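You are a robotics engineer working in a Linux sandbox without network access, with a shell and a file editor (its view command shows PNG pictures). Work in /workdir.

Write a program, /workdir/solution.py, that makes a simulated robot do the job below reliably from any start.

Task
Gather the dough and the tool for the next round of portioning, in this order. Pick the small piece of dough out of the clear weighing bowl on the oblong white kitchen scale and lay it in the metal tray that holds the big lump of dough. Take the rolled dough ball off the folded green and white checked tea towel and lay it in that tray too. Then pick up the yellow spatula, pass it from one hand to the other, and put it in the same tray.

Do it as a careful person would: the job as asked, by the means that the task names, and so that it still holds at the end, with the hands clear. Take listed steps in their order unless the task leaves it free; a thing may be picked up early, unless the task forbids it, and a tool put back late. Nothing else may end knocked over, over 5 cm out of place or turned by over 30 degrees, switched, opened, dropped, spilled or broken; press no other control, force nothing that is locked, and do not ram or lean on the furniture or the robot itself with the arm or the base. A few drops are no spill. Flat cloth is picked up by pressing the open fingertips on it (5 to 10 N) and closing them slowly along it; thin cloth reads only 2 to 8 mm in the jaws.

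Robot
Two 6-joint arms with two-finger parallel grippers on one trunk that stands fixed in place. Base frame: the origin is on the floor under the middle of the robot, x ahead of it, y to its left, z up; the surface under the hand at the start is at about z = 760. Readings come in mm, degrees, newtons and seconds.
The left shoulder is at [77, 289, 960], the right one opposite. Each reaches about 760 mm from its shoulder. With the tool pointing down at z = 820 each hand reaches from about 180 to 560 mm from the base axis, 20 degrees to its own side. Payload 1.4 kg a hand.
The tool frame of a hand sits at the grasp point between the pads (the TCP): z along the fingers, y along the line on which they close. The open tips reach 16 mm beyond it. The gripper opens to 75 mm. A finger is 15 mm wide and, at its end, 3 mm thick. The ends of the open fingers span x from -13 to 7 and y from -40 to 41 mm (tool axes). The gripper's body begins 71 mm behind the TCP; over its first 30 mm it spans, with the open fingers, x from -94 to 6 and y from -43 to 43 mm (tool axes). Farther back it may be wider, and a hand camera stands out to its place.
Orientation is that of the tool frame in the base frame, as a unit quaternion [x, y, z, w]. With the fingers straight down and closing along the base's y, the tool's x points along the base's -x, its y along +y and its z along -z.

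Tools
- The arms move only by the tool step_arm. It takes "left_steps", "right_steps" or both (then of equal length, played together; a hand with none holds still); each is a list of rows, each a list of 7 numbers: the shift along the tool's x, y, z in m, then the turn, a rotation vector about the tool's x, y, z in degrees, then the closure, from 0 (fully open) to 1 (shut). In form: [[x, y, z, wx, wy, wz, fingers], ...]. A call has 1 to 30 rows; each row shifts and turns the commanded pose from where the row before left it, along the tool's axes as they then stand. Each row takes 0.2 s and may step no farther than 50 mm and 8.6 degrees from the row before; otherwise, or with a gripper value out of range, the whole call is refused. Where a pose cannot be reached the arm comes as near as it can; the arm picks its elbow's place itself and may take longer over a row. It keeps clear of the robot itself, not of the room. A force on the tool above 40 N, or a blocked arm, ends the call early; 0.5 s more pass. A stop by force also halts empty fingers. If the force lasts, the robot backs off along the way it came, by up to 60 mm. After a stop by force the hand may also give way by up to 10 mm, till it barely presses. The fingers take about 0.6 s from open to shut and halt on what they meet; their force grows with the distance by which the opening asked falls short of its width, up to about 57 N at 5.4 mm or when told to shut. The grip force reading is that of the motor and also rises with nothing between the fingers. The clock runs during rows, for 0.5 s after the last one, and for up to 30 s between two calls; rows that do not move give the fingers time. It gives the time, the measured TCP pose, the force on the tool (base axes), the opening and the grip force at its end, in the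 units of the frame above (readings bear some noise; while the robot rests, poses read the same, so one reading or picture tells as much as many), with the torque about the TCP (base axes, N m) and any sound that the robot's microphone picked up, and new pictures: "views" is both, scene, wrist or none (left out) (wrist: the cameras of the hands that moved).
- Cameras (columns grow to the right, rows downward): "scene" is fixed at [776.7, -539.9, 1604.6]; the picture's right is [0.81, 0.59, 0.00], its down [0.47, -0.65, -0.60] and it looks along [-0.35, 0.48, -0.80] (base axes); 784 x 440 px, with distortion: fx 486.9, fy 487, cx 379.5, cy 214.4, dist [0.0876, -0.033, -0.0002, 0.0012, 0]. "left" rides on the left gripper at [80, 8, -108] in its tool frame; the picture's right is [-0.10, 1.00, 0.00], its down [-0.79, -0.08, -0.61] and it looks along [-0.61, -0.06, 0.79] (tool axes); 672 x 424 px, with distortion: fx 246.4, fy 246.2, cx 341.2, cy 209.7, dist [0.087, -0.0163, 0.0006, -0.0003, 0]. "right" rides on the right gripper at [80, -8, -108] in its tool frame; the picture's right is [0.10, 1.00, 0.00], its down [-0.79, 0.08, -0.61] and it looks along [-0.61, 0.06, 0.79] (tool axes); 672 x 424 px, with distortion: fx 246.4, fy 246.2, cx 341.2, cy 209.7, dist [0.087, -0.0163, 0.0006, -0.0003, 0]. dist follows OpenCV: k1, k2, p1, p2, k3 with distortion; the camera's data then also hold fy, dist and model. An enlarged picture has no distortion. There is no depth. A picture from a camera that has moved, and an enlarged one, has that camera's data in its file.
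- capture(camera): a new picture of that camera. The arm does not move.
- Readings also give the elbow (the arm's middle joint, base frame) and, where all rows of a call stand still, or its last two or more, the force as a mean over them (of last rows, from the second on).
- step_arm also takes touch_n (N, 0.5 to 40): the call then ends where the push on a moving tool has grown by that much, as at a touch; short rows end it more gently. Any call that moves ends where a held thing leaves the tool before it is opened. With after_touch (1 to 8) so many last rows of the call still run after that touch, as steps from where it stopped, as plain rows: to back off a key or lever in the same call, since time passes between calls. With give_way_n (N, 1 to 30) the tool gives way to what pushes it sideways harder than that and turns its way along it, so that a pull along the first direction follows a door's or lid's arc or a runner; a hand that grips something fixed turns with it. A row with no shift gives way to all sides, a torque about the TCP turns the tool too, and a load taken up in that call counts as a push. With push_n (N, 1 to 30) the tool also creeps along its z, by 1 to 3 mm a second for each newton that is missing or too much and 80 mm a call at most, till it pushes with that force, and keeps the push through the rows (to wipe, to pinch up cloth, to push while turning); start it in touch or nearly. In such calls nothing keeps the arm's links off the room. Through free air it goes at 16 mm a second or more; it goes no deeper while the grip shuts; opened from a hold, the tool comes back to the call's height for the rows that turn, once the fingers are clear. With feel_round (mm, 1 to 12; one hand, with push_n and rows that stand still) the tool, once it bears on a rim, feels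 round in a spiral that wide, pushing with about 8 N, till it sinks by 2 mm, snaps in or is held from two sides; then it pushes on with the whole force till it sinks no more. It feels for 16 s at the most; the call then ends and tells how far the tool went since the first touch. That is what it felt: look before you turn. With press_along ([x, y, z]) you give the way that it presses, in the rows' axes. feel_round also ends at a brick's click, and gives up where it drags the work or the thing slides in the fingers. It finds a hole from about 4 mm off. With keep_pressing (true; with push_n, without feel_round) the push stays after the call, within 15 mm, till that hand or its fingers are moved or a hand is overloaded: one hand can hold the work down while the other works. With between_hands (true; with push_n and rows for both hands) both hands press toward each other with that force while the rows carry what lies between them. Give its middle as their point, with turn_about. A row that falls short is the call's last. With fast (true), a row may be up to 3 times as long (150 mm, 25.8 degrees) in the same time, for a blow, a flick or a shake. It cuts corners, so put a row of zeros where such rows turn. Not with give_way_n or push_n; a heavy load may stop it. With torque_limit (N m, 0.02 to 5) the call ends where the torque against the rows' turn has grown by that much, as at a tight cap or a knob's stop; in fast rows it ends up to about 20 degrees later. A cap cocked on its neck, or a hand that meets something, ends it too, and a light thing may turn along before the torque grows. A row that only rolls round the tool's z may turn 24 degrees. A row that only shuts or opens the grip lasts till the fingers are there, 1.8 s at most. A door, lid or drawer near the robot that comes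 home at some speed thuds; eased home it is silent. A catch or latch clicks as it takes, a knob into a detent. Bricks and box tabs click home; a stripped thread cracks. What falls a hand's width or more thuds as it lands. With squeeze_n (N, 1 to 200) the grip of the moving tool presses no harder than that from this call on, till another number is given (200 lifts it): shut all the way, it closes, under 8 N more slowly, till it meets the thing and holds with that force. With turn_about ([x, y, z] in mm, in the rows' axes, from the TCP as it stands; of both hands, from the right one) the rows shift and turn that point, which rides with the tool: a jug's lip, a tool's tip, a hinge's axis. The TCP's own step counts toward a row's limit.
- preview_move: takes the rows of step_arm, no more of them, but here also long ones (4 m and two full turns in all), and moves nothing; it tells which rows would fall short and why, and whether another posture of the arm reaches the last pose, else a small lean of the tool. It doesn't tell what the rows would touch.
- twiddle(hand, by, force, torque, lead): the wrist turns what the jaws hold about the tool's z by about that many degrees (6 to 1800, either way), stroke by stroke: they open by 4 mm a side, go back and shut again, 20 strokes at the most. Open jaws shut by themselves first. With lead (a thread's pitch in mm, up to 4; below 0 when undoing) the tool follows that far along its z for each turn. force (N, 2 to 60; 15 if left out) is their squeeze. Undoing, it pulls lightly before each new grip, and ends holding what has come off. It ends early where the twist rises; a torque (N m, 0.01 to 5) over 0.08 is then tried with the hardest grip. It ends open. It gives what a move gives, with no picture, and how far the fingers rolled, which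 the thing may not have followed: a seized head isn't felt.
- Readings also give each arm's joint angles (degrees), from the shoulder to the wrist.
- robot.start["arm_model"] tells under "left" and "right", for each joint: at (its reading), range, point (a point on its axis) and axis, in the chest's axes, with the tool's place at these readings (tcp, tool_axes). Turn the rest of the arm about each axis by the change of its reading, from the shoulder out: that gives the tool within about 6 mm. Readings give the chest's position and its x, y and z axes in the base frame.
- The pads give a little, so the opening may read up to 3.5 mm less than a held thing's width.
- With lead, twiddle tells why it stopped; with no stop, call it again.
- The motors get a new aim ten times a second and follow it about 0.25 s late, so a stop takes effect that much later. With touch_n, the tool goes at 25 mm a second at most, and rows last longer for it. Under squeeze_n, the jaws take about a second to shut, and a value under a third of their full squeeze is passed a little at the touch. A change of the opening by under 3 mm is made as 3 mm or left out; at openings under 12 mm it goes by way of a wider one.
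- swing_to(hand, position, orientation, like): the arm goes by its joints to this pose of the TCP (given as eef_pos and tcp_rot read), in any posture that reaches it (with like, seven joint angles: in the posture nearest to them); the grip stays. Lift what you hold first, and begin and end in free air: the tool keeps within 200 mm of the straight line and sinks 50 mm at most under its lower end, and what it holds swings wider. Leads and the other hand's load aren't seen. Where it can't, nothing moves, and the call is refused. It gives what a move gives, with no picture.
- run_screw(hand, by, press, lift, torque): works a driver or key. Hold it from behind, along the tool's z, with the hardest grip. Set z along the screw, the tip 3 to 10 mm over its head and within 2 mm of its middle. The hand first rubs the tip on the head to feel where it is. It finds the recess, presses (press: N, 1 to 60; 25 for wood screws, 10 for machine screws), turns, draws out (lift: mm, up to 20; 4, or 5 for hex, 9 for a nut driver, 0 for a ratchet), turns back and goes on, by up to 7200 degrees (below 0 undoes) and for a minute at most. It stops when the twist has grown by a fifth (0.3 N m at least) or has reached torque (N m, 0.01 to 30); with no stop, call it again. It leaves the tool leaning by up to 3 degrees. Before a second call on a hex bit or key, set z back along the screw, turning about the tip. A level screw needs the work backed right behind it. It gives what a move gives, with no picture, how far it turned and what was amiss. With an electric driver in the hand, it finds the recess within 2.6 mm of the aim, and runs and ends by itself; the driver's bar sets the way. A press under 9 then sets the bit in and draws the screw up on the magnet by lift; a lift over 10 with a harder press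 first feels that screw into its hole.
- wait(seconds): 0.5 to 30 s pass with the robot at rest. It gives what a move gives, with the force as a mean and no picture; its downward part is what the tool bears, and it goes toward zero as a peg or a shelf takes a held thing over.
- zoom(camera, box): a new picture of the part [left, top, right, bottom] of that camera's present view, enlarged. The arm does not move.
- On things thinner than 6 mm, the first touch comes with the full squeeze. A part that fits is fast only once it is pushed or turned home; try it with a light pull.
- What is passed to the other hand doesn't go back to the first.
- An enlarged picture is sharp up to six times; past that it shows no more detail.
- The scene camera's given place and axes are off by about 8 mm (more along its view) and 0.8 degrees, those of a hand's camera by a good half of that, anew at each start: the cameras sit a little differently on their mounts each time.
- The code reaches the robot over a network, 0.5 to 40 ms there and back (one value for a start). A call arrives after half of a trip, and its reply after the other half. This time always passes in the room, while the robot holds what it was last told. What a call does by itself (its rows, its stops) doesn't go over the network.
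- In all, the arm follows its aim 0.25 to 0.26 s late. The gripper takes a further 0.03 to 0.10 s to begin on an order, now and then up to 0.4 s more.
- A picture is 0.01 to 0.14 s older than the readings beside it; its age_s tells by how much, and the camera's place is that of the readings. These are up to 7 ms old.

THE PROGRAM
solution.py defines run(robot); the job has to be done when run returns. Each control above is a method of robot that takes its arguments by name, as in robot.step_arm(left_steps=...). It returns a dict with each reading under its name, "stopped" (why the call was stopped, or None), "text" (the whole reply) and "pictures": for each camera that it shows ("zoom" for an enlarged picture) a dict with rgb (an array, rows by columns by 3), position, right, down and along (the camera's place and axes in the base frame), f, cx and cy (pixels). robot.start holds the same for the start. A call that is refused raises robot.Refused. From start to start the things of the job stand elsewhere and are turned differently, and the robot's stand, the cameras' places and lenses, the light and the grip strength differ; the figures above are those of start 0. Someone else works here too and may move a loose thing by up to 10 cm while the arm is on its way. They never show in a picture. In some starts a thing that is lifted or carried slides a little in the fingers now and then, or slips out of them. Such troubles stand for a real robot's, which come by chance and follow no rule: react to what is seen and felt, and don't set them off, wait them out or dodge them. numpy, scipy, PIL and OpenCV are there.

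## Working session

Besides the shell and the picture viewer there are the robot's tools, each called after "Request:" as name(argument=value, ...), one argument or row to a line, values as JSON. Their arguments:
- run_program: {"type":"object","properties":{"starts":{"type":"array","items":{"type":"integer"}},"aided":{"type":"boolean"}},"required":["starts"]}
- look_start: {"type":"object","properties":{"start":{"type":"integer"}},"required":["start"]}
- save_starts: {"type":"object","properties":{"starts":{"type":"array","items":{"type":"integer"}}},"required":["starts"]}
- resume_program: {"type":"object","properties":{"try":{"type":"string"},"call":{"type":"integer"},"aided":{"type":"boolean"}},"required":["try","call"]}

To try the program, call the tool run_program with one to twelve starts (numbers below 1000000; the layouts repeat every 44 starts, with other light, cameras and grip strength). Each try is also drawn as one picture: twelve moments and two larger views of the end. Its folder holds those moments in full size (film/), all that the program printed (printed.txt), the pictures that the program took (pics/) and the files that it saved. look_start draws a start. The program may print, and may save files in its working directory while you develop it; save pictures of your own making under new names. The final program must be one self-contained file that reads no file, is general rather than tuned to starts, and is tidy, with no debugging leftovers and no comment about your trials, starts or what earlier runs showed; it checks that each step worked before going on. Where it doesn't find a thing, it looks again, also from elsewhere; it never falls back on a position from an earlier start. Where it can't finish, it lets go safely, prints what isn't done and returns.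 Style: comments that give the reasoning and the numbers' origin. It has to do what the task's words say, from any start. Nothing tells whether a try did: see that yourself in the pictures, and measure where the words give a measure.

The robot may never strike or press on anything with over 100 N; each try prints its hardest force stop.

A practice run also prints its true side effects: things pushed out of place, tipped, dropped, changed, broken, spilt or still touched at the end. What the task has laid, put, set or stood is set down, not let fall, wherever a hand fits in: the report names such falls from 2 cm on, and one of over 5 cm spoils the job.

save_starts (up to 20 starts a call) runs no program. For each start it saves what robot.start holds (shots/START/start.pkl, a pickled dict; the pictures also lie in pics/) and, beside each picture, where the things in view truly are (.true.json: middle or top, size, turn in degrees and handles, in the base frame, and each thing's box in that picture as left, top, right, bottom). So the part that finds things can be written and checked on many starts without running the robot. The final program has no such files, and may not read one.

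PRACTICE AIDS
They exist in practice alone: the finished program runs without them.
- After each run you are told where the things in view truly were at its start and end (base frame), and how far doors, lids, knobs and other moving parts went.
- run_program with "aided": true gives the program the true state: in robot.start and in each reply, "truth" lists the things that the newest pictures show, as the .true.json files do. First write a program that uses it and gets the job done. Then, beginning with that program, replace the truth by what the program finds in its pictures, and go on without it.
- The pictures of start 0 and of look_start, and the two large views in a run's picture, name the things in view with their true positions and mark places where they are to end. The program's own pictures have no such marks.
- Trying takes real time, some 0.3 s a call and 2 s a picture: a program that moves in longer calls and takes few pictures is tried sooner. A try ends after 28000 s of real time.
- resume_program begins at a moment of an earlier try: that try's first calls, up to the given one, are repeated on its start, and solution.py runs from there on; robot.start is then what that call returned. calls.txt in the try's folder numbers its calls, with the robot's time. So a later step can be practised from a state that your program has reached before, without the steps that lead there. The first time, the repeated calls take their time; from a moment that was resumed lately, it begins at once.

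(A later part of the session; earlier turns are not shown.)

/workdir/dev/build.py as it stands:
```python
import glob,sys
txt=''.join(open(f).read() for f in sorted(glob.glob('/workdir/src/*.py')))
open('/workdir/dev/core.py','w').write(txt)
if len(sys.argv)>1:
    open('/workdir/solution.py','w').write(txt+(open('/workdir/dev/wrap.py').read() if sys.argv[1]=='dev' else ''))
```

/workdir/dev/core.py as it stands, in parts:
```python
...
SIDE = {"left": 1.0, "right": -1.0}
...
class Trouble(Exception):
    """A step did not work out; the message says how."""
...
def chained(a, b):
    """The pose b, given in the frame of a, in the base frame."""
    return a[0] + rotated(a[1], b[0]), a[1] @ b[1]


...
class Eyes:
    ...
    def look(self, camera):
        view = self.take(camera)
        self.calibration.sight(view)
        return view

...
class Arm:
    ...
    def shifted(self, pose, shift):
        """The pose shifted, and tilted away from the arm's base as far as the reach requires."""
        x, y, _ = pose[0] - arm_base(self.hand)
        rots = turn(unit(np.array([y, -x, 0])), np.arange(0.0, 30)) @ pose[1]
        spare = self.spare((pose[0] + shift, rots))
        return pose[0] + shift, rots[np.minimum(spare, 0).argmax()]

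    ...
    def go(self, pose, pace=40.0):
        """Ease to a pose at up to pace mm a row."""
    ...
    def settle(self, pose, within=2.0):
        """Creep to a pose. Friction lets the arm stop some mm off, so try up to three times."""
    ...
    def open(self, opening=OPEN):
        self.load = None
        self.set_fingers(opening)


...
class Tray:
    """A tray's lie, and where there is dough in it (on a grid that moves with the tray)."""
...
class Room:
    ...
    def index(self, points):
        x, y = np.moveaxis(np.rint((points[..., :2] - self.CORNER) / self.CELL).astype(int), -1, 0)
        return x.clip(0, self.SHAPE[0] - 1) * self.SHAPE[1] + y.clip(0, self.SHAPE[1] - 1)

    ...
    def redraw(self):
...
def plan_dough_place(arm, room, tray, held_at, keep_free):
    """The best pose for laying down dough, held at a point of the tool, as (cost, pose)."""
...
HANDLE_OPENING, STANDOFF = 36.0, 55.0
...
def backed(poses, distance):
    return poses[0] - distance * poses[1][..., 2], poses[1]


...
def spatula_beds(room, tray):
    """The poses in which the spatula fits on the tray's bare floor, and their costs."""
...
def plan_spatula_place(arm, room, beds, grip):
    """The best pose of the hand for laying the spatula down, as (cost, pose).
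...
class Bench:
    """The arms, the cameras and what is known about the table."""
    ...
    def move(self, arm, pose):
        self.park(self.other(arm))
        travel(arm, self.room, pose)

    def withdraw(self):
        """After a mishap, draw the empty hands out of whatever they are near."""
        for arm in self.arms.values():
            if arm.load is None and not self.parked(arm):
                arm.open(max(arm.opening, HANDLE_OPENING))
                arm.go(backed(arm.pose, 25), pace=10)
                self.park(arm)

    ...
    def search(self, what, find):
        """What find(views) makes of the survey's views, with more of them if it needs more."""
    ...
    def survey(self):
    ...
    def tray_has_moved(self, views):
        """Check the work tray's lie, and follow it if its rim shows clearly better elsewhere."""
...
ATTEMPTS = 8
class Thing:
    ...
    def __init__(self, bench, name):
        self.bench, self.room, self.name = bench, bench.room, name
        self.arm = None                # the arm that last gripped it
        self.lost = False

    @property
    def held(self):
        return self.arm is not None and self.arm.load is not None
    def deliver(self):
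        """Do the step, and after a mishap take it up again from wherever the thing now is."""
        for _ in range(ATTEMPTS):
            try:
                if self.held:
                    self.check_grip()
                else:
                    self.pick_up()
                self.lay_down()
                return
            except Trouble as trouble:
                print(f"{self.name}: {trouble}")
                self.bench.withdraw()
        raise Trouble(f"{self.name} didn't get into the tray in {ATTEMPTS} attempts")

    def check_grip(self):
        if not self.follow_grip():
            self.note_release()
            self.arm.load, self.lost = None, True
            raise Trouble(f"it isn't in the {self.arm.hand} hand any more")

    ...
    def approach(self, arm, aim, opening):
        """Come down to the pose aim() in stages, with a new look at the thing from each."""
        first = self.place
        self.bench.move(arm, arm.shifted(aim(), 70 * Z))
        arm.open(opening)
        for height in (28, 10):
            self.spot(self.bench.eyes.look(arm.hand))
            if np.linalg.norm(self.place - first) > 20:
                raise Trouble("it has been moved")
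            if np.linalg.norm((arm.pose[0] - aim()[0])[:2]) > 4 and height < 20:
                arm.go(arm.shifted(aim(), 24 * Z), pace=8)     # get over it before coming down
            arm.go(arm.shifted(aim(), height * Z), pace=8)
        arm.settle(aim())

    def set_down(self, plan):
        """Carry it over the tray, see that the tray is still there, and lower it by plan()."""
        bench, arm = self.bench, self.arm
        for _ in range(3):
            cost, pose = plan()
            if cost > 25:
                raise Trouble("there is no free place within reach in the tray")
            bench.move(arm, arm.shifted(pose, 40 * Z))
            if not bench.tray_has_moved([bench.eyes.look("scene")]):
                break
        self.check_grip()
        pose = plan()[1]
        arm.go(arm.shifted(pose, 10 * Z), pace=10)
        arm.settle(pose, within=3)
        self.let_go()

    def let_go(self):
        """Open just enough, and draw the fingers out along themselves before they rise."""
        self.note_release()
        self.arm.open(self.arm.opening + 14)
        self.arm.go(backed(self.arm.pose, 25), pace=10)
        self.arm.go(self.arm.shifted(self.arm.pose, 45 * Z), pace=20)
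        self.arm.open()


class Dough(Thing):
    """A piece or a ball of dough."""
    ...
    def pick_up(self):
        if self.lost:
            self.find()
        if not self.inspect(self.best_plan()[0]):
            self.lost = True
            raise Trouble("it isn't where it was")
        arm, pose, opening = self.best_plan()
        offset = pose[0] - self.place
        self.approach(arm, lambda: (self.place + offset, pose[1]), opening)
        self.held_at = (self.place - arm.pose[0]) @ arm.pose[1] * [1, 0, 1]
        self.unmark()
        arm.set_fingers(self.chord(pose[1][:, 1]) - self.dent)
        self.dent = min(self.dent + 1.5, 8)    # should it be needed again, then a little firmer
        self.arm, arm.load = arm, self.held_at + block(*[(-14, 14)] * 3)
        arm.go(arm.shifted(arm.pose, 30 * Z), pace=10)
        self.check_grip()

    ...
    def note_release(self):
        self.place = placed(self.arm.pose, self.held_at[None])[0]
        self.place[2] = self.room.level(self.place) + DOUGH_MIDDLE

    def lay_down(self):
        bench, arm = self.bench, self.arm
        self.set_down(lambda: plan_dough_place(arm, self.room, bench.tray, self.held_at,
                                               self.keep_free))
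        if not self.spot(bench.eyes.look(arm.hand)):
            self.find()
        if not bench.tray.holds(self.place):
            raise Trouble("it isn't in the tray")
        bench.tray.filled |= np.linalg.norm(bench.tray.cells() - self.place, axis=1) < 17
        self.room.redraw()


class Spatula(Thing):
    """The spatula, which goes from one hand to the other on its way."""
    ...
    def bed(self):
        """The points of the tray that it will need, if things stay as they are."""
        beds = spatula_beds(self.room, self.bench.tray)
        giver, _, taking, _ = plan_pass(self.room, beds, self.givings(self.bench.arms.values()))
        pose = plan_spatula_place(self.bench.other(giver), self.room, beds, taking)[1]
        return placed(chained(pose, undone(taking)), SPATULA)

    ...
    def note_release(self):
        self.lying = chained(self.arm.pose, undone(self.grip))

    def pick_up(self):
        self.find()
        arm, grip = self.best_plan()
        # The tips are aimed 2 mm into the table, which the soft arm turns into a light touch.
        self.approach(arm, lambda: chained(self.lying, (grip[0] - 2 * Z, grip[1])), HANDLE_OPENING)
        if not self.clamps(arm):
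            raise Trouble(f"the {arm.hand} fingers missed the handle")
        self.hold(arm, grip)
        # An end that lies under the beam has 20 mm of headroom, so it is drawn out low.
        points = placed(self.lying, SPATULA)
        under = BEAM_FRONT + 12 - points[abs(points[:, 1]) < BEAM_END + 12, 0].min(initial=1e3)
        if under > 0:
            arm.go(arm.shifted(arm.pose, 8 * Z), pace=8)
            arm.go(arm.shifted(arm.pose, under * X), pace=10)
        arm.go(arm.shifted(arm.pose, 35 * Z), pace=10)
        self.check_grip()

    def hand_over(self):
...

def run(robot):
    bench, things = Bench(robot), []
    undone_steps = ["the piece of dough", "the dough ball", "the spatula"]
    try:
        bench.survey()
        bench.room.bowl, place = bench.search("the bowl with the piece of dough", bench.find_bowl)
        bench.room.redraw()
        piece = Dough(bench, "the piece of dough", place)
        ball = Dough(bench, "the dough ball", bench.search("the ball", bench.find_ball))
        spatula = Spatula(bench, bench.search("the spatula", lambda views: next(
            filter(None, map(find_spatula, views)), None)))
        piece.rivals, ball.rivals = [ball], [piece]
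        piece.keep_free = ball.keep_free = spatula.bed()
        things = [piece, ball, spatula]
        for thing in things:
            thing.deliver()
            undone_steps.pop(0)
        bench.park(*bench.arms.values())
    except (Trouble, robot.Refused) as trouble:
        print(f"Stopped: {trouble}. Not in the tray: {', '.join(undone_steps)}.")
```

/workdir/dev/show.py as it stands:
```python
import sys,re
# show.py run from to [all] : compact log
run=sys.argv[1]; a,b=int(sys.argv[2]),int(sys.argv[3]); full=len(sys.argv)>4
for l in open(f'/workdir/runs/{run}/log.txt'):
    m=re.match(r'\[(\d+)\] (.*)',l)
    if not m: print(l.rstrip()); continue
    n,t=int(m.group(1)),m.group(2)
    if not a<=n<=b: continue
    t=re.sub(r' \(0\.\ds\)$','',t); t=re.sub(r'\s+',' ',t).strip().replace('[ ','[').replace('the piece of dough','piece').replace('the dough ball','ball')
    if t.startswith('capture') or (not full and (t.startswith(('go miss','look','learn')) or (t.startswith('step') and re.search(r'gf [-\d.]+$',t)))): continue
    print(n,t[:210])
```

```bash
cd /workdir; cat src/c_calib.py src/d_find.py src/e_eyes.py
```

```text
# ---------------------------------------------------------------- calibration
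# A hand lies some degrees and up to 20 mm from where it is read, and the cameras sit askew.
# A Kalman filter estimates these errors together with the places of landmarks (bits of dough,
# the towel's checks, the spatula's ends): every picture that shows some of them improves both.

GATE = 14.0                            # 99.9 % of the chi-square distribution in two dimensions

# Standard deviations. A camera's turn (3) and shift (3) on its mount come first in both.
SCENE_ERRORS = np.array([0.55] * 3 + [4.5, 4.5, 9.0])
ARM_ERRORS = np.array([0.35] * 3 + [3.0, 3.0, 7.0]
                      + [1.0, 1.0, 1.0, 3.5, 3.5, 3.5]      # joint offsets
                      + [0.0, 0.05, 0.2, 0.2, 0.0, 0.0]     # give, degrees per N m
                      + [0.5, 0.5, 0.0, 10.0, 6.0, 6.0])    # turn and shift of the arm's base
MOUNT, OFFSETS, GIVE, BASE = slice(0, 6), slice(6, 12), slice(12, 18), slice(18, 24)
USUAL_GIVE = np.array([0.0, 0.04, 0.6, 0.25, 0.0, 0.0])
PLAY = np.array([0.13] * 3 + [0.5] * 3)        # how far the gears let a hand stray at one reading
# What the model leaves out, as a drift for each 100 degrees that the joints travel.
DRIFT = np.r_[np.zeros(6), [0.05] * 3, [0.2] * 3, np.zeros(9), [0.7] * 3]


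def small_pose(errors):
    return errors[3:], Rotation.from_rotvec(errors[:3], degrees=True).as_matrix()


def bearings(rays):
    """Two numbers for a ray that stay close to angles in radians all over a wide picture."""
    return 2 * rays[..., :2] / (1 + rays[..., 2:])


def bearings_of(points, camera):
    return bearings(unit((points - camera[0]) @ camera[1]))


def pair_up(expected, cov, seen, allowed):
    """The likeliest pairing of expected bearings (n, 2; covariance cov) with seen ones (m, 2).

    The balls lie in a grid, so the nearest is often the wrong one. Each plausible first pair is
    therefore tried; it narrows down the others, which are then added, the best first.
    """
    n = len(expected)

    def gains(mean, cov, free):
        blocks = cov.reshape(n, 2, n, 2)[range(n), :, range(n)]
        off = seen[None] - mean[:, None]
        chi2 = np.einsum("nmi,nij,nmj->nm", off, np.linalg.inv(blocks + 1e-12 * np.eye(2)), off)
        # The log odds against a stray blob, of which there may be 30 to the steradian.
        odds = -0.5 * (chi2 + np.linalg.slogdet(blocks)[1][:, None]) - np.log(2 * np.pi * 30)
        return np.where(free & (chi2 < GATE), odds, -np.inf)

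    first = gains(expected, cov, allowed)
    pairings, tried = [], set()
    for pair in map(tuple, np.argwhere(first > -np.inf)):
        if pair in tried:
            continue
        mean, left, free, odds, score, pairs = expected, cov, allowed.copy(), first, 0.0, []
        while not pairs or odds[pair] > 0:
            mark, blob = pair
            rows = slice(2 * mark, 2 * mark + 2)
            gain = left[:, rows] @ np.linalg.inv(left[rows, rows])
            mean = mean + (gain @ (seen[blob] - mean[mark])).reshape(n, 2)
            left = left - gain @ left[rows]
            free[mark], free[:, blob] = False, False
            score += odds[pair]
            pairs.append(pair)
            odds = gains(mean, left, free)
            pair = np.unravel_index(odds.argmax(), odds.shape)
        tried.update(pairs)
        pairings.append((score, pairs))
    best, pairs = max(pairings, default=(0.0, []))
    rival = max((score for score, others in pairings
                 if len(set(others) & set(pairs)) < len(others) / 2), default=0.0)
    return pairs if best > max(rival, 0.0) + 3 else []


def slopes(function, x):
    """The derivatives of a function's result by each entry of x, along a new last axis."""
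    value = function(x)
    return np.stack([function(x + step) - value for step in 1e-3 * np.eye(len(x))], -1) / 1e-3


class Calibration:
    PARTS = {"scene": slice(0, 6), "left": slice(6, 30), "right": slice(30, 54)}
    MARKS = 54                         # where the landmarks' places begin in the state

    def __init__(self, start):
        self.state = np.zeros(self.MARKS)
        self.cov = np.diag(np.r_[SCENE_ERRORS, ARM_ERRORS, ARM_ERRORS] ** 2)
        self.last_joints = {hand: joints_read(start, hand) for hand in SIDE}
        self.mount = {name: camera_pose(picture) for name, picture in start["pictures"].items()}
        for hand, q in self.last_joints.items():
            self.mount[hand] = chained(undone(forward_kinematics(hand, q)), self.mount[hand])
        self.kinds, self.sizes, self.blurs = [], [], []      # one entry for each landmark

    @property
    def marks(self):
        return self.state[self.MARKS:].reshape(-1, 3)

    def errors(self, name):
        return self.state[self.PARTS[name]]

    def doubt(self, hand):
        """How uncertain the wrist's offsets still are, in degrees."""
        return np.sqrt(self.cov.diagonal()[self.PARTS[hand]][OFFSETS][3:].max())

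    @staticmethod
    def base_error(hand, errors):
        shift, rot = small_pose(errors[BASE])
        return shift + arm_base(hand) - rot @ arm_base(hand), rot

    @staticmethod
    def joint_error(q, errors):
        return errors[OFFSETS] + (USUAL_GIVE + errors[GIVE]) * gravity_torques(q)

    def true_pose(self, hand, q, errors=None):
        """Where the hand really is when its joints read q."""
        errors = self.errors(hand) if errors is None else errors
        return chained(self.base_error(hand, errors),
                       forward_kinematics(hand, q + self.joint_error(q, errors)))

    def joints_for(self, hand, pose):
        """What the joints read when the hand is really at a pose (or at each of a stack)."""
        errors = self.errors(hand)
        true = inverse_kinematics(hand, chained(undone(self.base_error(hand, errors)), pose))
        return true - self.joint_error(true - self.joint_error(true, errors), errors)

    def mounted(self, name, errors=None):
        """A camera's pose on its hand, or the scene camera's in the room."""
        errors = self.errors(name) if errors is None else errors
        return chained(self.mount[name], small_pose(errors[MOUNT]))

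    def camera(self, view, errors=None):
        if view.camera == "scene":
            return self.mounted("scene", errors)
        return chained(self.true_pose(view.camera, view.joints, errors),
                       self.mounted(view.camera, errors))

    def add_mark(self, spot, level, level_error):
        """Make a landmark of a spot whose level is known; sight() then has to pin it down."""
        self.state = np.r_[self.state, spot.at(level)]
        self.cov = np.pad(self.cov, (0, 3))
        self.cov[-3:, -3:] = np.diag([50.0, 50.0, level_error]) ** 2
        self.kinds.append(spot.kind)
        self.sizes.append(spot.size(level))
        # The middle of a ball shows alike from all sides, that of other things within 1 mm.
        self.blurs.append(0.4 if spot.kind == "dough" and spot.slimness < 1.15 else 1.0)
        return len(self.kinds) - 1

    def forget(self, mark):
        self.kinds[mark] = None

    def plausible(self, jacobian, noise, surprise):
        cov = jacobian @ self.cov @ jacobian.T + noise
        return surprise @ np.linalg.solve(cov, surprise) < GATE * len(surprise) / 2

    def corrected(self, jacobian, noise, surprise):
        """The Kalman step: the new state and covariance."""
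        cov = jacobian @ self.cov @ jacobian.T + noise
        gain = np.linalg.solve(cov, jacobian @ self.cov).T
        return self.state + gain @ surprise, self.cov - gain @ cov @ gain.T

    def expect(self, view, state):
        """The landmarks' bearings, linearised at a state: values, Jacobian and noise."""
        part, marks = self.PARTS[view.camera], state[self.MARKS:].reshape(-1, 3)
        camera, n = self.camera(view, state[part]), len(marks)
        by_errors = slopes(lambda e: bearings_of(marks, self.camera(view, e)).ravel(), state[part])
        by_places = slopes(lambda shift: bearings_of(marks + shift, camera), np.zeros(3))
        jacobian = np.zeros((2 * n, len(state)))
        jacobian[:, part], jacobian[:, self.MARKS:] = by_errors, block_diag(*by_places)
        play = by_errors[:, MOUNT] * PLAY * (view.camera != "scene")
        blur = np.hypot(self.blurs / np.linalg.norm(marks - camera[0], axis=1), 0.4 / view.f)
        expected = bearings_of(marks, camera) + (jacobian @ (self.state - state)).reshape(n, 2)
        return expected, jacobian, play @ play.T + np.diag(np.repeat(blur, 2) ** 2)

    def sight(self, view, given=None):
        """Take in a view's spots, paired with landmarks as given or else as is likeliest."""
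        spots = list(given.values()) if given else [s for s in view.spots if s.whole]
        if not spots or not self.kinds:
            return
        if view.camera != "scene":
            part = np.arange(self.MARKS)[self.PARTS[view.camera]]
            travel = np.linalg.norm(view.joints - self.last_joints[view.camera])
            self.cov[part, part] += DRIFT ** 2 * travel / 100
            self.last_joints[view.camera] = view.joints
        view.pose = self.camera(view)
        away = self.marks - view.pose[0]
        sizes = np.outer(np.linalg.norm(away, axis=1), [s.radius for s in spots])
        allowed = np.array([[s.kind == kind and (kind != "dough" or 0.8 < size / own < 1.25)
                             for s, size in zip(spots, row)]
                            for kind, own, row in zip(self.kinds, self.sizes, sizes)])
        allowed &= (unit(away) @ view.pose[1][:, 2] > 0.3)[:, None]
        seen, state = bearings(np.array([s.ray for s in spots])), self.state
        unsure = view.camera != "scene" and self.doubt(view.camera) > 2.5
        for _ in range(3 if unsure else 2):    # a hand's first picture may be 8 degrees off
            expected, jacobian, noise = self.expect(view, state)
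            pairs = [(mark, i) for i, mark in enumerate(given)] if given else pair_up(
                expected, jacobian @ self.cov @ jacobian.T + noise, seen, allowed)
            if len(pairs) < (5 if unsure and not given else 1):
                return
            marks, which = np.array(pairs).T
            rows = (2 * marks[:, None] + [0, 1]).ravel()
            step = jacobian[rows], noise[np.ix_(rows, rows)], (seen[which] - expected[marks]).ravel()
            if given and not self.plausible(*step):
                return
            state, cov = self.corrected(*step)
        self.state, self.cov = state, cov
        view.paired.update({mark: spots[i] for mark, i in pairs})
        view.pose = self.camera(view)

    def sight_own(self, hand, point, ray):
        """Take in the ray on which a hand's camera sees a point of that same hand."""
        def expected(errors):
            return bearings_of(point, self.mounted(hand, errors))

        jacobian = np.zeros((2, len(self.state)))
        jacobian[:, self.PARTS[hand]] = slopes(expected, self.errors(hand))
        noise = np.eye(2) * 0.003 ** 2         # three quarters of a pixel
        surprise = bearings(ray) - expected(self.errors(hand))
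        if self.plausible(jacobian, noise, surprise):
            self.state, self.cov = self.corrected(jacobian, noise, surprise)


# ---------------------------------------------------------------- the things and their shapes
# Sizes are measured from top-down pictures. A thing that lies level has a "lie": x, y and yaw.

def level_pose(lie, z):
    return np.array([lie[0], lie[1], z]), turn(Z, lie[2])


def own_plane(lie, points):
    """The x and y of points in a level thing's own frame."""
    return ((points[..., :2] - lie[:2]) @ turn(Z, lie[2])[:2, :2]).T


# The spatula's frame: the origin in the middle of its length, x toward the ring, z up.
SPATULA_LEVEL = TABLE + 3.5            # the handle is 7 thick and 11.6 wide
SPATULA_ENDS = np.array([[-91.5, 0, -2.0], [77.5, 0, 0]])     # blade's tip, ring's middle
SPATULA = np.vstack([block((-91, -17), (-20, 20), (-3.5, 0)), block((-17, 65), (-6, 6), (-3.5, 3.5)),
                     block((65, 91), (-12, 12), (-3.5, 3.5))])


def off_spatula(origin, rays):
    """By how much rays from one origin (all in the spatula's frame) miss it; below 0 they hit."""
    def crossing(z):
        return (origin + rays * (z - origin[2]) / rays[:, 2:]).T[:2]

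    def off_box(x, y, start, end, half_width, corner):
        x, y = abs(x - (start + end) / 2) - (end - start) / 2 + corner, abs(y) - half_width + corner
        return np.hypot(x.clip(0), y.clip(0)) + np.maximum(x, y).clip(None, 0) - corner

    misses = []
    for face in (-1, 1):
        x, y = crossing(-2 + 1.3 * face)
        misses.append(off_box(x, y, -91.5, -16.5, 20, np.where(x < -55, 15, 5)))
        misses.append(off_box(*crossing(3.5 * face), -41, 66, 5.8, 0))
        x, y = crossing(1.5 * face)
        misses.append(abs(np.hypot(x - 77.5, y) - 10.4) - 3.1)
    return np.min(misses, 0)


def yellow_outline(view, keep):
    """Rays through the edge of the yellow patches, where keep(rays) holds and nothing cuts them."""
    edge = view.yellow & ~ndimage.binary_erosion(view.yellow)
    rows, columns = np.nonzero(edge & ~ndimage.binary_dilation(view.hidden, iterations=2))
    if not len(rows):
        return np.zeros((0, 3))
    rays = view.rays(np.column_stack([columns, rows]))
    rays = rays[keep(rays)]
    return rays[::len(rays) // 400 + 1]


def fit_spatula(outlines, guess, play):
    """Fit the spatula to outlines [(view, rays)], near a guess and within play (3 turns, 3 shifts).

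    Returns the pose and the share of the outline that it explains.
    """
    def misses(x):
        pose = chained(guess, small_pose(x[:6] * play))
        out = []
        for view, rays in outlines:
            origin, rot = chained(undone(pose), view.pose)
            pixel = np.linalg.norm(origin) / view.f
            out.append(off_spatula(origin, rays @ rot.T) / pixel + 0.7 + 0.25 * x[6])
        return np.concatenate(out)

    def weighed(x, width):
        # The edges of things in front of it fall inside the outline, so big misses count little.
        # Neighbouring pixels err alike, so each counts as a third.
        miss = misses(x)
        return np.r_[np.sign(miss) * width * np.sqrt(np.log1p((miss / width) ** 2)) / 3, x]

    x = np.zeros(7)                    # the last is by how much blur has fattened the patch
    for width in (6.0, 1.0):
        x = least_squares(weighed, x, args=(width,), max_nfev=25, ftol=1e-4).x
    return chained(guess, small_pose(x[:6] * play)), np.mean(abs(misses(x)) < 2)


def find_spatula(view, level=SPATULA_LEVEL, play=(1, 1, 20, 30, 30, 3)):
    """The pose of the spatula, lying about level, or None."""
    labels, _ = ndimage.label(ndimage.binary_dilation(view.yellow, iterations=2))
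    found = ndimage.value_indices(labels * view.yellow, ignore_value=0).values()
    for rows, columns in sorted(found, key=lambda patch: -len(patch[0]))[:2]:
        points = view.on_level(view.rays(np.column_stack([columns, rows])), level)
        middle = points.mean(0)
        axis = np.linalg.svd(points - middle, full_matrices=False)[2][0]
        along = (points - middle) @ axis
        rays = yellow_outline(view, lambda r: np.linalg.norm(
            view.on_level(r, level) - middle, axis=1) < 170)
        if len(rays) < 50 or not 70 < np.ptp(along) < 260:
            continue
        # Either end may be the blade, and either may be hidden.
        fits = [fit_spatula([(view, rays)], (middle + axis * (end - 91 * np.sign(end)),
                                             turn(Z, atan2(axis[1], axis[0]) + flip)), np.array(play))
                for flip in (0, 180)
                for end in (along.min(), along.max())[:1 if np.ptp(along) > 170 else 2]]
        pose, share = max(fits, key=lambda fit: fit[1])
        if share > 0.75:
            return pose
    return None


class Rim:
    """The outline of a tray's or bowl's rim: a superellipse of some power at some level."""

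    def __init__(self, half_length, half_width, power, level):
        self.half, self.power, self.level = np.array([half_length, half_width]), power, level
        angles = np.arange(0, 360, 2.5)
        points = np.array([cos(angles), sin(angles)])
        self.points = (points / self.share(*points)).T
        dx, dy = (np.roll(self.points, 1, 0) - np.roll(self.points, -1, 0)).T
        self.normals = atan2(dx, -dy)
        self.period = 90 if half_length == half_width else 180

    def share(self, x, y):
        """How far out points of its own plane lie: 0 in the middle, 1 at the rim."""
        return (abs(x / self.half[0]) ** self.power
                + abs(y / self.half[1]) ** self.power) ** (1 / self.power)

    def edges(self, views, around, reach):
        """A top-down map (1 mm) of the edges at the rim's level: e ** (2i * their direction)."""
        x, y = np.meshgrid(*[np.arange(-reach, reach + 1.0)] * 2, indexing="ij")
        points = np.stack([x + around[0], y + around[1], 0 * x + self.level], -1)
        total, count = 0, 0
        for view in views:
            image = np.log(view.sample(view.grey, points) + 0.1)
            gx, gy = (ndimage.gaussian_filter(image, 1.0, order=o) for o in ((1, 0), (0, 1)))
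            edge = ndimage.gaussian_filter((gx + 1j * gy) ** 2, 1.3)
            # Faint edges count nearly as much as strong ones; 1 % of brightness per mm is half.
            shown = ndimage.binary_erosion(view.shows(points), iterations=3)
            total, count = total + shown * edge / (abs(edge) + 0.01 ** 2), count + shown
        return total / np.maximum(count, 1)

    def fit(self, views, inside, reach):
        """The lie, within reach of a point, at which most of the rim shows, and how much (0 to 1)."""
        span = int(reach + np.linalg.norm(self.points, axis=1).max()) + 15
        edges = self.edges(views, inside, span)

        def best(image, shifts, yaws):
            scores = []
            for yaw in yaws:
                points = self.points @ turn(Z, yaw)[:2, :2].T
                x, y = np.rint(shifts.T[:, :, None] + points.T[:, None] + span).astype(int)
                agreement = (image[x, y] * np.exp(-2j * np.radians(self.normals + yaw))).real
                scores.append((agreement * abs(agreement) ** 2).mean(1))
            scores = np.array(scores)
            return [(scores[i, j], shifts[j], yaws[i]) for i, j in enumerate(scores.argmax(1))]

        def square(half, step):
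            return np.column_stack(combinations(*[np.arange(-half, half + 0.1, step)] * 2))

        rough = best(ndimage.gaussian_filter(edges, 1.5), square(reach, 4), range(0, self.period, 3))
        fine = [fit for _, shift, yaw in sorted(rough, key=lambda fit: -fit[0])[:6]
                for fit in best(edges, shift + square(4, 1), yaw + np.arange(-1.5, 2, 0.5))]
        score, shift, yaw = max(fine, key=lambda fit: fit[0])
        return np.r_[inside[:2] + shift, yaw], score


TRAY = Rim(144.0, 144.0, 30, TABLE + 27)
BOWL = Rim(124.0, 90.5, 2.8, TABLE + 104)


# ---------------------------------------------------------------- looking

# The beam that carries the arms overhangs the table.
BEAM_FRONT, BEAM_END, BEAM_TOP = 157.0, 433.0, 853.0
BEAM = block((-76, BEAM_FRONT), (-BEAM_END, BEAM_END), (787, BEAM_TOP), step=25)


def on_towel(spot):
    """Whether green checks show on a ring round a bit of dough."""
    rings = spot.at(TOWEL + DOUGH_MIDDLE) + np.vstack([25 * CIRCLE, 30 * CIRCLE, 35 * CIRCLE])
    return spot.view.sample(spot.view.green, rings).mean() > 0.1


class Eyes:
    """Takes the pictures and keeps the calibration up to date with them."""

    def __init__(self, robot, calibration, arms):
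        self.robot, self.calibration, self.arms = robot, calibration, arms
        self.white = {name: white_of(p["rgb"]) for name, p in robot.start["pictures"].items()}

    def take(self, camera, picture=None):
        """A new view (or one of a picture just taken), not yet used for the calibration."""
        picture = picture or self.robot.capture(camera=camera)["pictures"][camera]
        joints = self.arms[camera].joints if camera in self.arms else None
        view = View(camera, joints, picture, self.white[camera])
        view.pose = self.calibration.camera(view)
        for hand, arm in self.arms.items():
            if camera in (hand, "scene"):
                for part in hand_parts(arm.opening):
                    view.hide(placed(arm.pose, part))
        if camera == "scene":
            view.hide(BEAM)
        view.spots = dough_blobs(view) + towel_checks(view)
        return view

    def look(self, camera):
        view = self.take(camera)
        self.calibration.sight(view)
        return view

    def refreshed(self, views):
        """Earlier views, placed by the calibration as it now stands."""
        for view in views:
            view.pose = self.calibration.camera(view)
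        return views

    def learn(self, view):
        """Use a view of the undisturbed table, and make landmarks of what is new in it."""
        calibration = self.calibration
        view.pose = calibration.camera(view)
        rough = view.camera != "scene" and calibration.doubt(view.camera) > 2.5
        spatula = find_spatula(view, play=(5, 5, 20, 30, 30, 20) if rough else (1, 1, 20, 30, 30, 4))
        if spatula is not None and view.shows(placed(spatula, SPATULA_ENDS)).all():
            rays = unit((placed(spatula, SPATULA_ENDS) - view.pose[0]) @ view.pose[1])
            view.spots += [Spot(kind, view, ray) for kind, ray in zip(("blade", "ring"), rays)]
        calibration.sight(view)
        if view.camera != "scene" and len(view.paired) < 5:
            return
        new = {}
        for spot in view.spots:
            level = self.level_of(spot)
            known = calibration.marks[[kind == spot.kind for kind in calibration.kinds]]
            if spot.whole and level and (spot.miss(known) > 16).all():
                new[calibration.add_mark(spot, *level)] = spot
        if new:
            calibration.sight(view, new)

    @staticmethod
    def level_of(spot):
        """A spot's level and the doubt in it, if its kind and surroundings tell them."""
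        if spot.kind == "check":
            return TOWEL - 6, 2.0       # the cloth's middle lies lower than its folds
        if spot.kind != "dough":
            return SPATULA_LEVEL + SPATULA_ENDS[int(spot.kind == "ring"), 2], 0.8
        level = TRAY_FLOOR + DOUGH_MIDDLE
        if spot.slimness > 1.3 or not 11 < spot.size(level) < 16.5:
            return None
        if on_towel(spot):
            return TOWEL + DOUGH_MIDDLE, 1.5
        company = sum(s.kind == "dough" and s.miss(spot.at(level)) < 90 for s in spot.view.spots)
        return (level, 1.0) if company >= 3 else None

    def find_fingertips(self, views):
        """Fix the camera's place on its hand by the open fingers, which stay dark in all views."""
        view, hand = views[0], views[0].camera
        brightest = np.max([v.grey / np.percentile(v.grey, 85) for v in views], 0).clip(0, 0.7)
        for sign in (-1, 1):
            view.pose = self.calibration.mounted(hand)
            points = finger(OPEN, sign)
            end = points[points[:, 2] > -12]
            tip = end[end[:, 2] > 5].mean(0)
            # The finger's end as it should look, drawn eight times as fine, and sought 24 px round.
            corner = view.pixels(tip).astype(int) - [14, 20]
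            outline = cv2.convexHull(((view.pixels(end) - corner + 0.5) * 8).astype("i"))
            drawing = cv2.fillConvexPoly(np.ones((256, 224), np.float32), outline, 0)
            drawing = cv2.resize(drawing, (28, 32), interpolation=cv2.INTER_AREA)
            left, top = corner - 24
            window = brightest[top:top + 80, left:left + 76].astype(np.float32)
            match = cv2.matchTemplate(window, drawing, cv2.TM_CCOEFF_NORMED)
            _, likeness, _, best = cv2.minMaxLoc(ndimage.zoom(match, 193 / 49))
            if likeness > 0.8:
                seen = view.rays(view.pixels(tip) + np.array(best) / 4 - 24)[0]
                self.calibration.sight_own(hand, tip, seen)
        self.refreshed(views)
```

```bash
cd /workdir; ls runs | tail -5; ls runs/012_start0; python dev/show.py 012_start0 0 200 | cut -c1-180
```

```text
010_start0
010_start3
011_start0
011_start3
012_start0
calls.txt
film
film.png
log.txt
pics
printed.txt
rec.pkl
solution.py
1 travel left [223. 463. 1020.] tilt 0 q [45. 1. 92. 85. -0. -0.] miss [0.3 -1.6 -0.3]
2 travel right [223. -463. 1020.] tilt 0 q [-45. 1. 92. 85. -0. 0.] miss [-0.9 -1.1 -1.1]
4 travel left [441.1 80. 970. ] tilt 10 q [-30. 41. 46. 79. -0. -0.] miss [0.2 2.9 -0.8]
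6 travel left [300. -115.7 940. ] tilt 25 q [-62. 35. 63. 58. 16. 47.] miss [0.6 -1.8 -1.8]
8 travel left [300. -115.7 940. ] tilt 18 q [-58. 50. 38. 79. -15. -47.] miss [0. 2.7 -1.4]
10 travel left [223. 463. 1020.] tilt 0 q [43. 2. 93. 86. 2. 1.] miss [1.3 -2.2 -4.4]
11 travel right [378.8 -272.1 970. ] tilt 0 q [5. 20. 80. 77. -0. -0.] miss [-0.8 1.9 2.6]
13 travel right [316.1 -254.9 940. ] tilt 25 q [7. -14. 123. 48. 16. 48.] miss [0.9 -0.8 0.2]
15 travel right [322.1 -116.5 940. ] tilt 18 q [37. 8. 100. 58. -15. -47.] miss [-0.1 0.7 -0.9]
16 fit tray scene reach 125 -> [607. -82. 3.5] 0.87 (1.9s)
16 fit tray scene reach 125 -> [562.4 220.7 3.5] 0.74 (1.7s)
16 fit bowl scene reach 85 -> [620. -377.7 35. ] 0.41 (1.1s)
16 plan_pass left give [1. -0. 12.5] take [54.4 -0. -7.9] meet [350. 60. 895.] (2.8s)
16 plan_dough_grip inf radius 13.0 focus [0. 0. 0.]
16 plan_dough_grip 1.8 right [637.1 -331.3 821.8] tilt 33 q [-0. 64. 45. 47. -21. -45.] radius 13.0 focus [0. 0. 0.] crowd 0.0 open 40
16 plan_dough_place 1.9 right [578.6 -174.6 785.1] tilt 20 q [13. 63. 54. 45. 1. -1.] held [-1. 0. 9.]
17 travel right [617.9 -348.8 925. ] tilt 30 q [-5. 55. 39. 57. 0. -1.] miss [-0.4 1.4 0.3]
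18 spot piece right True mark 41 used True [642.1 -337.9 812.5] err [-0.9 -1.9 0.5] size 14.7 slim 1.55
18 fit bowl right reach 85 -> [618.1 -380.9 33.5] 0.34 (1.2s)
18 plan_dough_grip inf radius 11.8 focus [-11.7 -10.6 0. ]
18 plan_dough_grip 2.7 right [637.8 -340.8 821.8] tilt 33 q [-7. 65. 44. 47. 22. 42.] radius 11.8 focus [-11.7 -10.6 0. ] crowd 0.8 open 38
18 plan_dough_place 1.7 right [588.6 -174. 785.1] tilt 20 q [13. 66. 47. 48. 1. -1.] held [-1. 0. 9.]
19 travel right [637.8 -340.8 891.8] tilt 34 q [-7. 63. 31. 60. 22. 42.] miss [-0.7 -0.6 -6.7]
21 spot piece right True mark 41 used True [642.9 -337.9 813. ] err [-0.1 -1.9 1. ] size 14.1 slim 1.55
23 spot piece right True mark 41 used True [642.1 -337.6 813.6] err [-0.9 -1.6 1.6] size 13.2 slim 1.47
26 settle right miss [0.3 -1.7 -0.5] rot [-0. 0.1 -0. ]
29 follow_grip True [1.8 0. 11.9]
29 plan_dough_place 1.6 right [590.3 -173.6 788.8] tilt 20 q [13. 67. 45. 50. 1. -1.] held [1.8 0. 11.9]
32 travel right [590.3 -173.6 828.8] tilt 20 q [13. 66. 38. 57. 1. -1.] miss [-0.1 1.1 -4.4]
33 fit tray scene reach 4 -> [606. -84. 4.5] 0.71
33 fit tray scene reach 110 -> [606. -84. 4.5] 0.71 (1.3s)
34 follow_grip True [1.4 0. 11.5]
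34 plan_dough_place 1.1 right [590. -173.7 788.2] tilt 20 q [13. 67. 45. 49. 1. -1.] held [1.4 0. 11.5]
37 settle right miss [1. -0.2 -1.5] rot [0.1 0.1 -0.2]
42 spot piece right True mark 42 used True [591.4 -173.5 773.5] err [-2.6 -2.5 2.5] size 14.2 slim 1.74
42 deliver piece done (5.6s)
42 plan_dough_grip 1.5 left [375.5 -225.9 794.5] tilt 36 q [-59. 67. 46. 30. 2. -0.] radius 13.0 focus [0. 0. 0.] crowd 0.0 open 40
42 plan_dough_place 5.8 left [561.2 -70.6 783.3] tilt 40 q [-37. 68. 51. 22. 2. 0.] held [-1. 0. 9.]
42 plan_dough_grip 0.0 right [377.4 -230.9 794.5] tilt 0 q [12. 35. 104. 43. 1. -1.] radius 13.0 focus [0. 0. 0.] crowd 0.0 open 40
42 plan_dough_place 3.5 right [513. -188.9 786. ] tilt 0 q [18. 62. 56. 64. 1. 55.] held [-1. 0. 9.]
43 travel right [375.1 -244.4 925. ] tilt 0 q [9. 23. 90. 69. 1. -1.] miss [-1.2 1.5 1.7]
44 spot ball right True mark 13 used True [379.6 -230.4 785.9] err [-0.4 -0.4 -0.1] size 14.0 slim 1.08
44 plan_dough_grip 1.9 left [373.3 -228.1 794.1] tilt 43 q [-65. 70. 43. 33. 30. 35.] radius 13.4 focus [-5.8 -0.9 0. ] crowd 0.0 open 41
44 plan_dough_place 5.8 left [561.2 -70.6 783.3] tilt 40 q [-37. 68. 51. 22. 2. 0.] held [-1. 0. 9.]
44 plan_dough_grip 0.0 right [378.6 -230.6 794.9] tilt 0 q [12. 35. 104. 43. 1. -1.] radius 13.4 focus [-5.8 -0.9 0. ] crowd 0.0 open 41
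44 plan_dough_place 3.8 right [513. -188.9 786. ] tilt 0 q [17. 62. 56. 64. 1. 55.] held [-1. 0. 9.]
45 travel right [378.6 -230.6 864.9] tilt 0 q [11. 28. 97. 57. 1. -1.] miss [-0.4 -0.8 0.9]
47 spot ball right True mark 13 used True [379.4 -230.1 785.9] err [-0.6 -0.1 -0.1] size 13.7 slim 1.09
49 spot ball right True mark 13 used True [379.4 -230. 785.9] err [-0.6 -0. -0.1] size 13.6 slim 1.10
51 settle right miss [-0.3 0.3 0.1] rot [0.3 0.2 -0.2]
54 follow_grip True [-1. 0. 9.1]
54 plan_dough_place 3.6 right [513. -188.9 786.1] tilt 0 q [18. 62. 55. 65. 1. 55.] held [-1. 0. 9.1]
57 travel right [513. -188.9 826.1] tilt 0 q [17. 59. 51. 72. 1. 55.] miss [-2. 0.1 -2.2]
58 fit tray scene reach 4 -> [606. -83. 4.5] 0.64
58 fit tray scene reach 110 -> [606. -83. 4.5] 0.64 (1.4s)
59 follow_grip True [-1.3 0. 8.9]
59 plan_dough_place 3.3 right [512.9 -189.1 785.9] tilt 0 q [18. 62. 56. 64. 1. 55.] held [-1.3 0. 8.9]
61 settle right miss [-1. -0.6 -1.3] rot [-0.2 0.6 -0.1]
66 spot ball right True mark 43 used True [512.5 -188. 773.5] err [-1.5 -0. 0.5] size 13.2 slim 1.18
66 deliver ball done (4.0s)
67 travel right [223. -463. 1020.] tilt 0 q [-44. 3. 94. 86. 1. -2.] miss [0.6 1.2 0.5]
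68 spot scene True [257.8 84.9 763.2] yaw -172.0 x.z 0.00 y.z -0.00 err [-1.2 -2.1 0.2] true yaw -172.0
68 plan_pass right give [1. -0. 12.5] take [52.5 -0. -8.6] meet [500. 60. 895.] (1.8s)
69 travel right [258.8 85.1 843.7] tilt 0 q [57. 48. 66. 67. 1. -50.] miss [1. 0.3 2.6]
71 fitted right [256.2 87.1 761.4] yaw -171.5 x.z -0.01 y.z -0.00 err [-2.8 0.1 -1.6] true yaw -172.0 change [-1.3 2.4 -1.8] [0. 0.7 0.5]
71 spot right True [256.2 87.1 761.4] yaw -171.5 x.z -0.01 y.z -0.00 err [-2.8 0.1 -1.6] true yaw -172.0
73 fitted right [256.1 87.5 761.5] yaw -171.4 x.z -0.01 y.z 0.00 err [-2.9 0.5 -1.5] true yaw -172.0 change [-0. 0.4 0.2] [0.1 0.2 0.1]
73 spot right True [256.1 87.5 761.5] yaw -171.4 x.z -0.01 y.z 0.00 err [-2.9 0.5 -1.5] true yaw -172.0
78 settle right miss [0.8 -0.5 6.1] rot [0.3 0.1 -0.2]
84 fitted right [262.1 87.9 793.9] yaw -173.0 x.z 0.06 y.z -0.01 err [-1.9 -3.1 2.9] true yaw -172.0 change [-1.8 -1.1 -0.4] [-1.8 -3. -1.5]
84 follow_grip True grip [3.5 0.8 12.8] [-3.1 1.7 -56.9]
84 plan_pass right give [3.5 0.8 12.8] take [52.5 -0. -8.6] meet [350. 120. 895.]
86 travel right [349.2 107.2 898.5] tilt 87 q [39. 38. 124. -66. 53. 4.] miss [-1.5 1.1 1.9]
88 fitted right [347.7 122.4 897. ] yaw 110.7 x.z 1.00 y.z 0.00 err [-0.3 0.4 3. ] true yaw -60.0 change [0. 0.5 -1.2] [1.7 -0.2 0.2]
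88 follow_grip True grip [3.5 0.6 14. ] [-3.3 0.1 -56.9]
90 travel left [346.1 182.3 968.6] tilt 70 q [10. 22. 120. 62. -66. 66.] miss [-1.3 1.7 0.1]
91 fitted left [349. 121.3 902.9] yaw -70.5 x.z 1.00 y.z -0.03 err [1. -0.7 8.9] true yaw -59.0 change [5.9 -1.3 1.1] [-0.3 4.9 1.6]
94 settle left miss [-0.4 -1.4 -0.2] rot [-0.1 -0.1 -0.2]
95 fitted left [348. 121.2 903.4] yaw -75.2 x.z 1.00 y.z -0.02 err [-1. -0.8 9.4] true yaw -58.0 change [0.5 0.9 0.1] [0.6 0.1 -0.4]
96 settle left miss [0.1 1.4 0.1] rot [0.1 0.1 0.4]
97 settle left miss [-0.5 0. -0.6] rot [0. -0. 0.1]
101 travel right [223. -463. 1020.] tilt 0 q [-44. 2. 94. 86. 1. -2.] miss [1.3 -1.1 0.5]
104 fitted left [344.4 125.1 900.6] yaw 72.5 x.z 1.00 y.z -0.00 err [-2.6 3.1 6.6] true yaw -60.0 change [-2.1 2.7 -4.7] [0.6 -5.5 -0.7]
104 follow_grip True grip [55.2 -0.7 -9.2] [-14.2 0.3 55.2]
107 travel left [508.9 -6.6 824.2] tilt 18 q [-37. 61. 48. 54. -3. -51.] miss [-3.5 2.1 -0.9]
108 fit tray scene reach 4 -> [608. -83. 4.5] 0.80
108 fit tray scene reach 110 -> [608. -83. 4.5] 0.80 (1.5s)
110 fitted left [510.4 -58.7 813.8] yaw -86.4 x.z 0.02 y.z 0.17 err [-1.6 0.3 5.8] true yaw -87.0 change [0.4 -0.1 -0.4] [-0.3 0.5 0. ]
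110 follow_grip True grip [54.9 -0.6 -8.2] [-14.7 -0. 55.1]
112 settle left miss [0.2 -2.1 -0.7] rot [-0.5 -0.1 0. ]
117 travel left [223. 463. 1020.] tilt 0 q [44. 2. 95. 85. 2. 1.] miss [-0.8 -0.6 -3.1]
118 spot scene True [514. -63. 762.9] yaw -86.1 x.z -0.01 y.z 0.00 err [-3. 2. -3.1] true yaw -86.0
118 deliver the spatula done (7.7s)
118 cpu 31.796497276
```

```bash
cd /workdir; python - <<'E'
import re
p='src/i_job.py'; s=open(p).read()
s=s.replace('''        """Come down to the pose aim() in stages, with a new look at the thing from each."""''','''        """Come down to 10 mm over the pose aim() in stages, with a new look from each."""''')
s=s.replace('''            arm.go(arm.shifted(aim(), height * Z), pace=8)
        arm.settle(aim())
''','''            arm.go(arm.shifted(aim(), height * Z), pace=8)
''')
s=s.replace('''        self.approach(arm, lambda: (self.place + offset, pose[1]), opening)
''','''        self.approach(arm, lambda: (self.place + offset, pose[1]), opening)
        arm.settle((self.place + offset, pose[1]))
''')
s=s.replace('''        # The tips are aimed 2 mm into the table, which the soft arm turns into a light touch.
        self.approach(arm, lambda: chained(self.lying, (grip[0] - 2 * Z, grip[1])), HANDLE_OPENING)
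''','''        self.approach(arm, lambda: chained(self.lying, grip), HANDLE_OPENING)
        # The tips are aimed 2 mm into the table, which the soft arm turns into a light touch.
        arm.go(chained(self.lying, (grip[0] - 2 * Z, grip[1])), pace=6)
''')
s=s.replace('''    def set_down(self, plan):
        """Carry it over the tray, see that the tray is still there, and lower it by plan()."""
        bench, arm = self.bench, self.arm
        for _ in range(3):
            cost, pose = plan()
            if cost > 25:
                raise Trouble("there is no free place within reach in the tray")
            bench.move(arm, arm.shifted(pose, 40 * Z))
            if not bench.tray_has_moved([bench.eyes.look("scene")]):
                break
        self.check_grip()
        pose = plan()[1]
        arm.go(arm.shifted(pose, 10 * Z), pace=10)
        arm.settle(pose, within=3)
        self.let_go()

    def let_go(self):
        """Open just enough, and draw the fingers out along themselves before they rise."""
        self.note_release()
        self.arm.open(self.arm.opening + 14)
        self.arm.go(backed(self.arm.pose, 25), pace=10)
        self.arm.go(self.arm.shifted(self.arm.pose, 45 * Z), pace=20)
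        self.arm.open()
''','''    def place_in(self, tray):
        """The hand's pose for laying it down in a tray."""
        cost, pose = self.plan_place(tray)
        if cost > 25:
            raise Trouble("there is no free place for it within reach")
        return pose

    def put_in_tray(self):
        """Carry it over the tray, see that the tray is still there, and lay it down."""
        bench, arm = self.bench, self.arm
        for _ in range(3):
            bench.move(arm, arm.shifted(self.place_in(bench.tray), 40 * Z))
            if not bench.tray_has_moved([bench.eyes.look("scene")]):
                break
        self.check_grip()
        self.set_down(self.place_in(bench.tray))

    def put_aside(self):
        """On giving up: lay it on a tray's worth of bare table in front of the robot."""
        pose = self.place_in(Tray(np.array([300.0, 150 * SIDE[self.arm.hand], 0]), []))
        self.bench.move(self.arm, self.arm.shifted(pose, 40 * Z))
        self.set_down(pose)

    def set_down(self, pose):
        """Lower it, open just enough, and draw the fingers out along themselves before they rise."""
        arm = self.arm
        arm.go(arm.shifted(pose, 10 * Z), pace=10)
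        arm.settle(pose, within=3)
        self.note_release()
        arm.open(arm.opening + 14)
        arm.go(backed(arm.pose, 25), pace=10)
        arm.go(arm.shifted(arm.pose, 45 * Z), pace=20)
        arm.open()
''')
s=s.replace('''    def lay_down(self):
        bench, arm = self.bench, self.arm
        self.set_down(lambda: plan_dough_place(arm, self.room, bench.tray, self.held_at,
                                               self.keep_free))
''','''    def plan_place(self, tray):
        return plan_dough_place(self.arm, self.room, tray, self.held_at, self.keep_free)

    def lay_down(self):
        bench, arm = self.bench, self.arm
        self.put_in_tray()
''')
s=s.replace('''    def lay_down(self):
        bench = self.bench
        if not self.passed:
            self.hand_over()
        self.set_down(lambda: plan_spatula_place(
            self.arm, self.room, spatula_beds(self.room, bench.tray), self.grip))
''','''    def plan_place(self, tray):
        return plan_spatula_place(self.arm, self.room, spatula_beds(self.room, tray), self.grip)

    def lay_down(self):
        bench = self.bench
        if not self.passed:
            self.hand_over()
        self.put_in_tray()
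''')
s=s.replace('''        for _ in range(ATTEMPTS):
            try:
                if self.held:
                    self.check_grip()
                else:
                    self.pick_up()
                self.lay_down()
                return
            except Trouble as trouble:
                print(f"{self.name}: {trouble}")
                self.bench.withdraw()
        raise Trouble(f"{self.name} didn't get into the tray in {ATTEMPTS} attempts")
''','''        for attempt in range(ATTEMPTS):
            try:
                if attempt:
                    self.bench.withdraw()
                if self.held:
                    self.check_grip()
                else:
                    self.pick_up()
                self.lay_down()
                self.done = True
                return
            except Trouble as trouble:
                print(f"{self.name}: {trouble}")
        if self.held:
            self.put_aside()
        raise Trouble(f"{self.name} didn't get into the tray in {ATTEMPTS} attempts")
''')
s=s.replace('''        self.lost = False

    @property
    def held''','''        self.lost, self.done = False, False

    @property
    def held''')
s=s[:s.index('def run(robot):')]+'''def find_things(bench):
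    """The piece, the ball and the spatula, from a survey of the table."""
    bench.survey()
    bench.room.bowl, place = bench.search("the bowl with the piece of dough", bench.find_bowl)
    bench.room.redraw()
    piece = Dough(bench, "the piece of dough", place)
    ball = Dough(bench, "the dough ball", bench.search("the ball", bench.find_ball))
    spatula = Spatula(bench, bench.search("the spatula", lambda views: next(
        filter(None, map(find_spatula, views)), None)))
    piece.rivals, ball.rivals = [ball], [piece]
    piece.keep_free = ball.keep_free = spatula.bed()
    return piece, ball, spatula


def run(robot):
    bench, things = Bench(robot), ()
    try:
        things = find_things(bench)
        for thing in things:
            thing.deliver()
    except (Trouble, robot.Refused) as trouble:
        left = ", ".join(thing.name for thing in things if not thing.done) or "everything"
        print(f"Stopped: {trouble}. Still to be put in the tray: {left}.")
    try:
        bench.withdraw()
    except (Trouble, robot.Refused) as trouble:
        print(f"The hands may not be clear: {trouble}.")
'''
open(p,'w').write(s)
E
python dev/build.py dev; python -c "
import sys; sys.path.insert(0,'dev')
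from core import *
t=Tray(np.array([300.,0,0]),[]); print(t.filled.shape,t.filled.sum())"
```

```text
(16641,) 0
```

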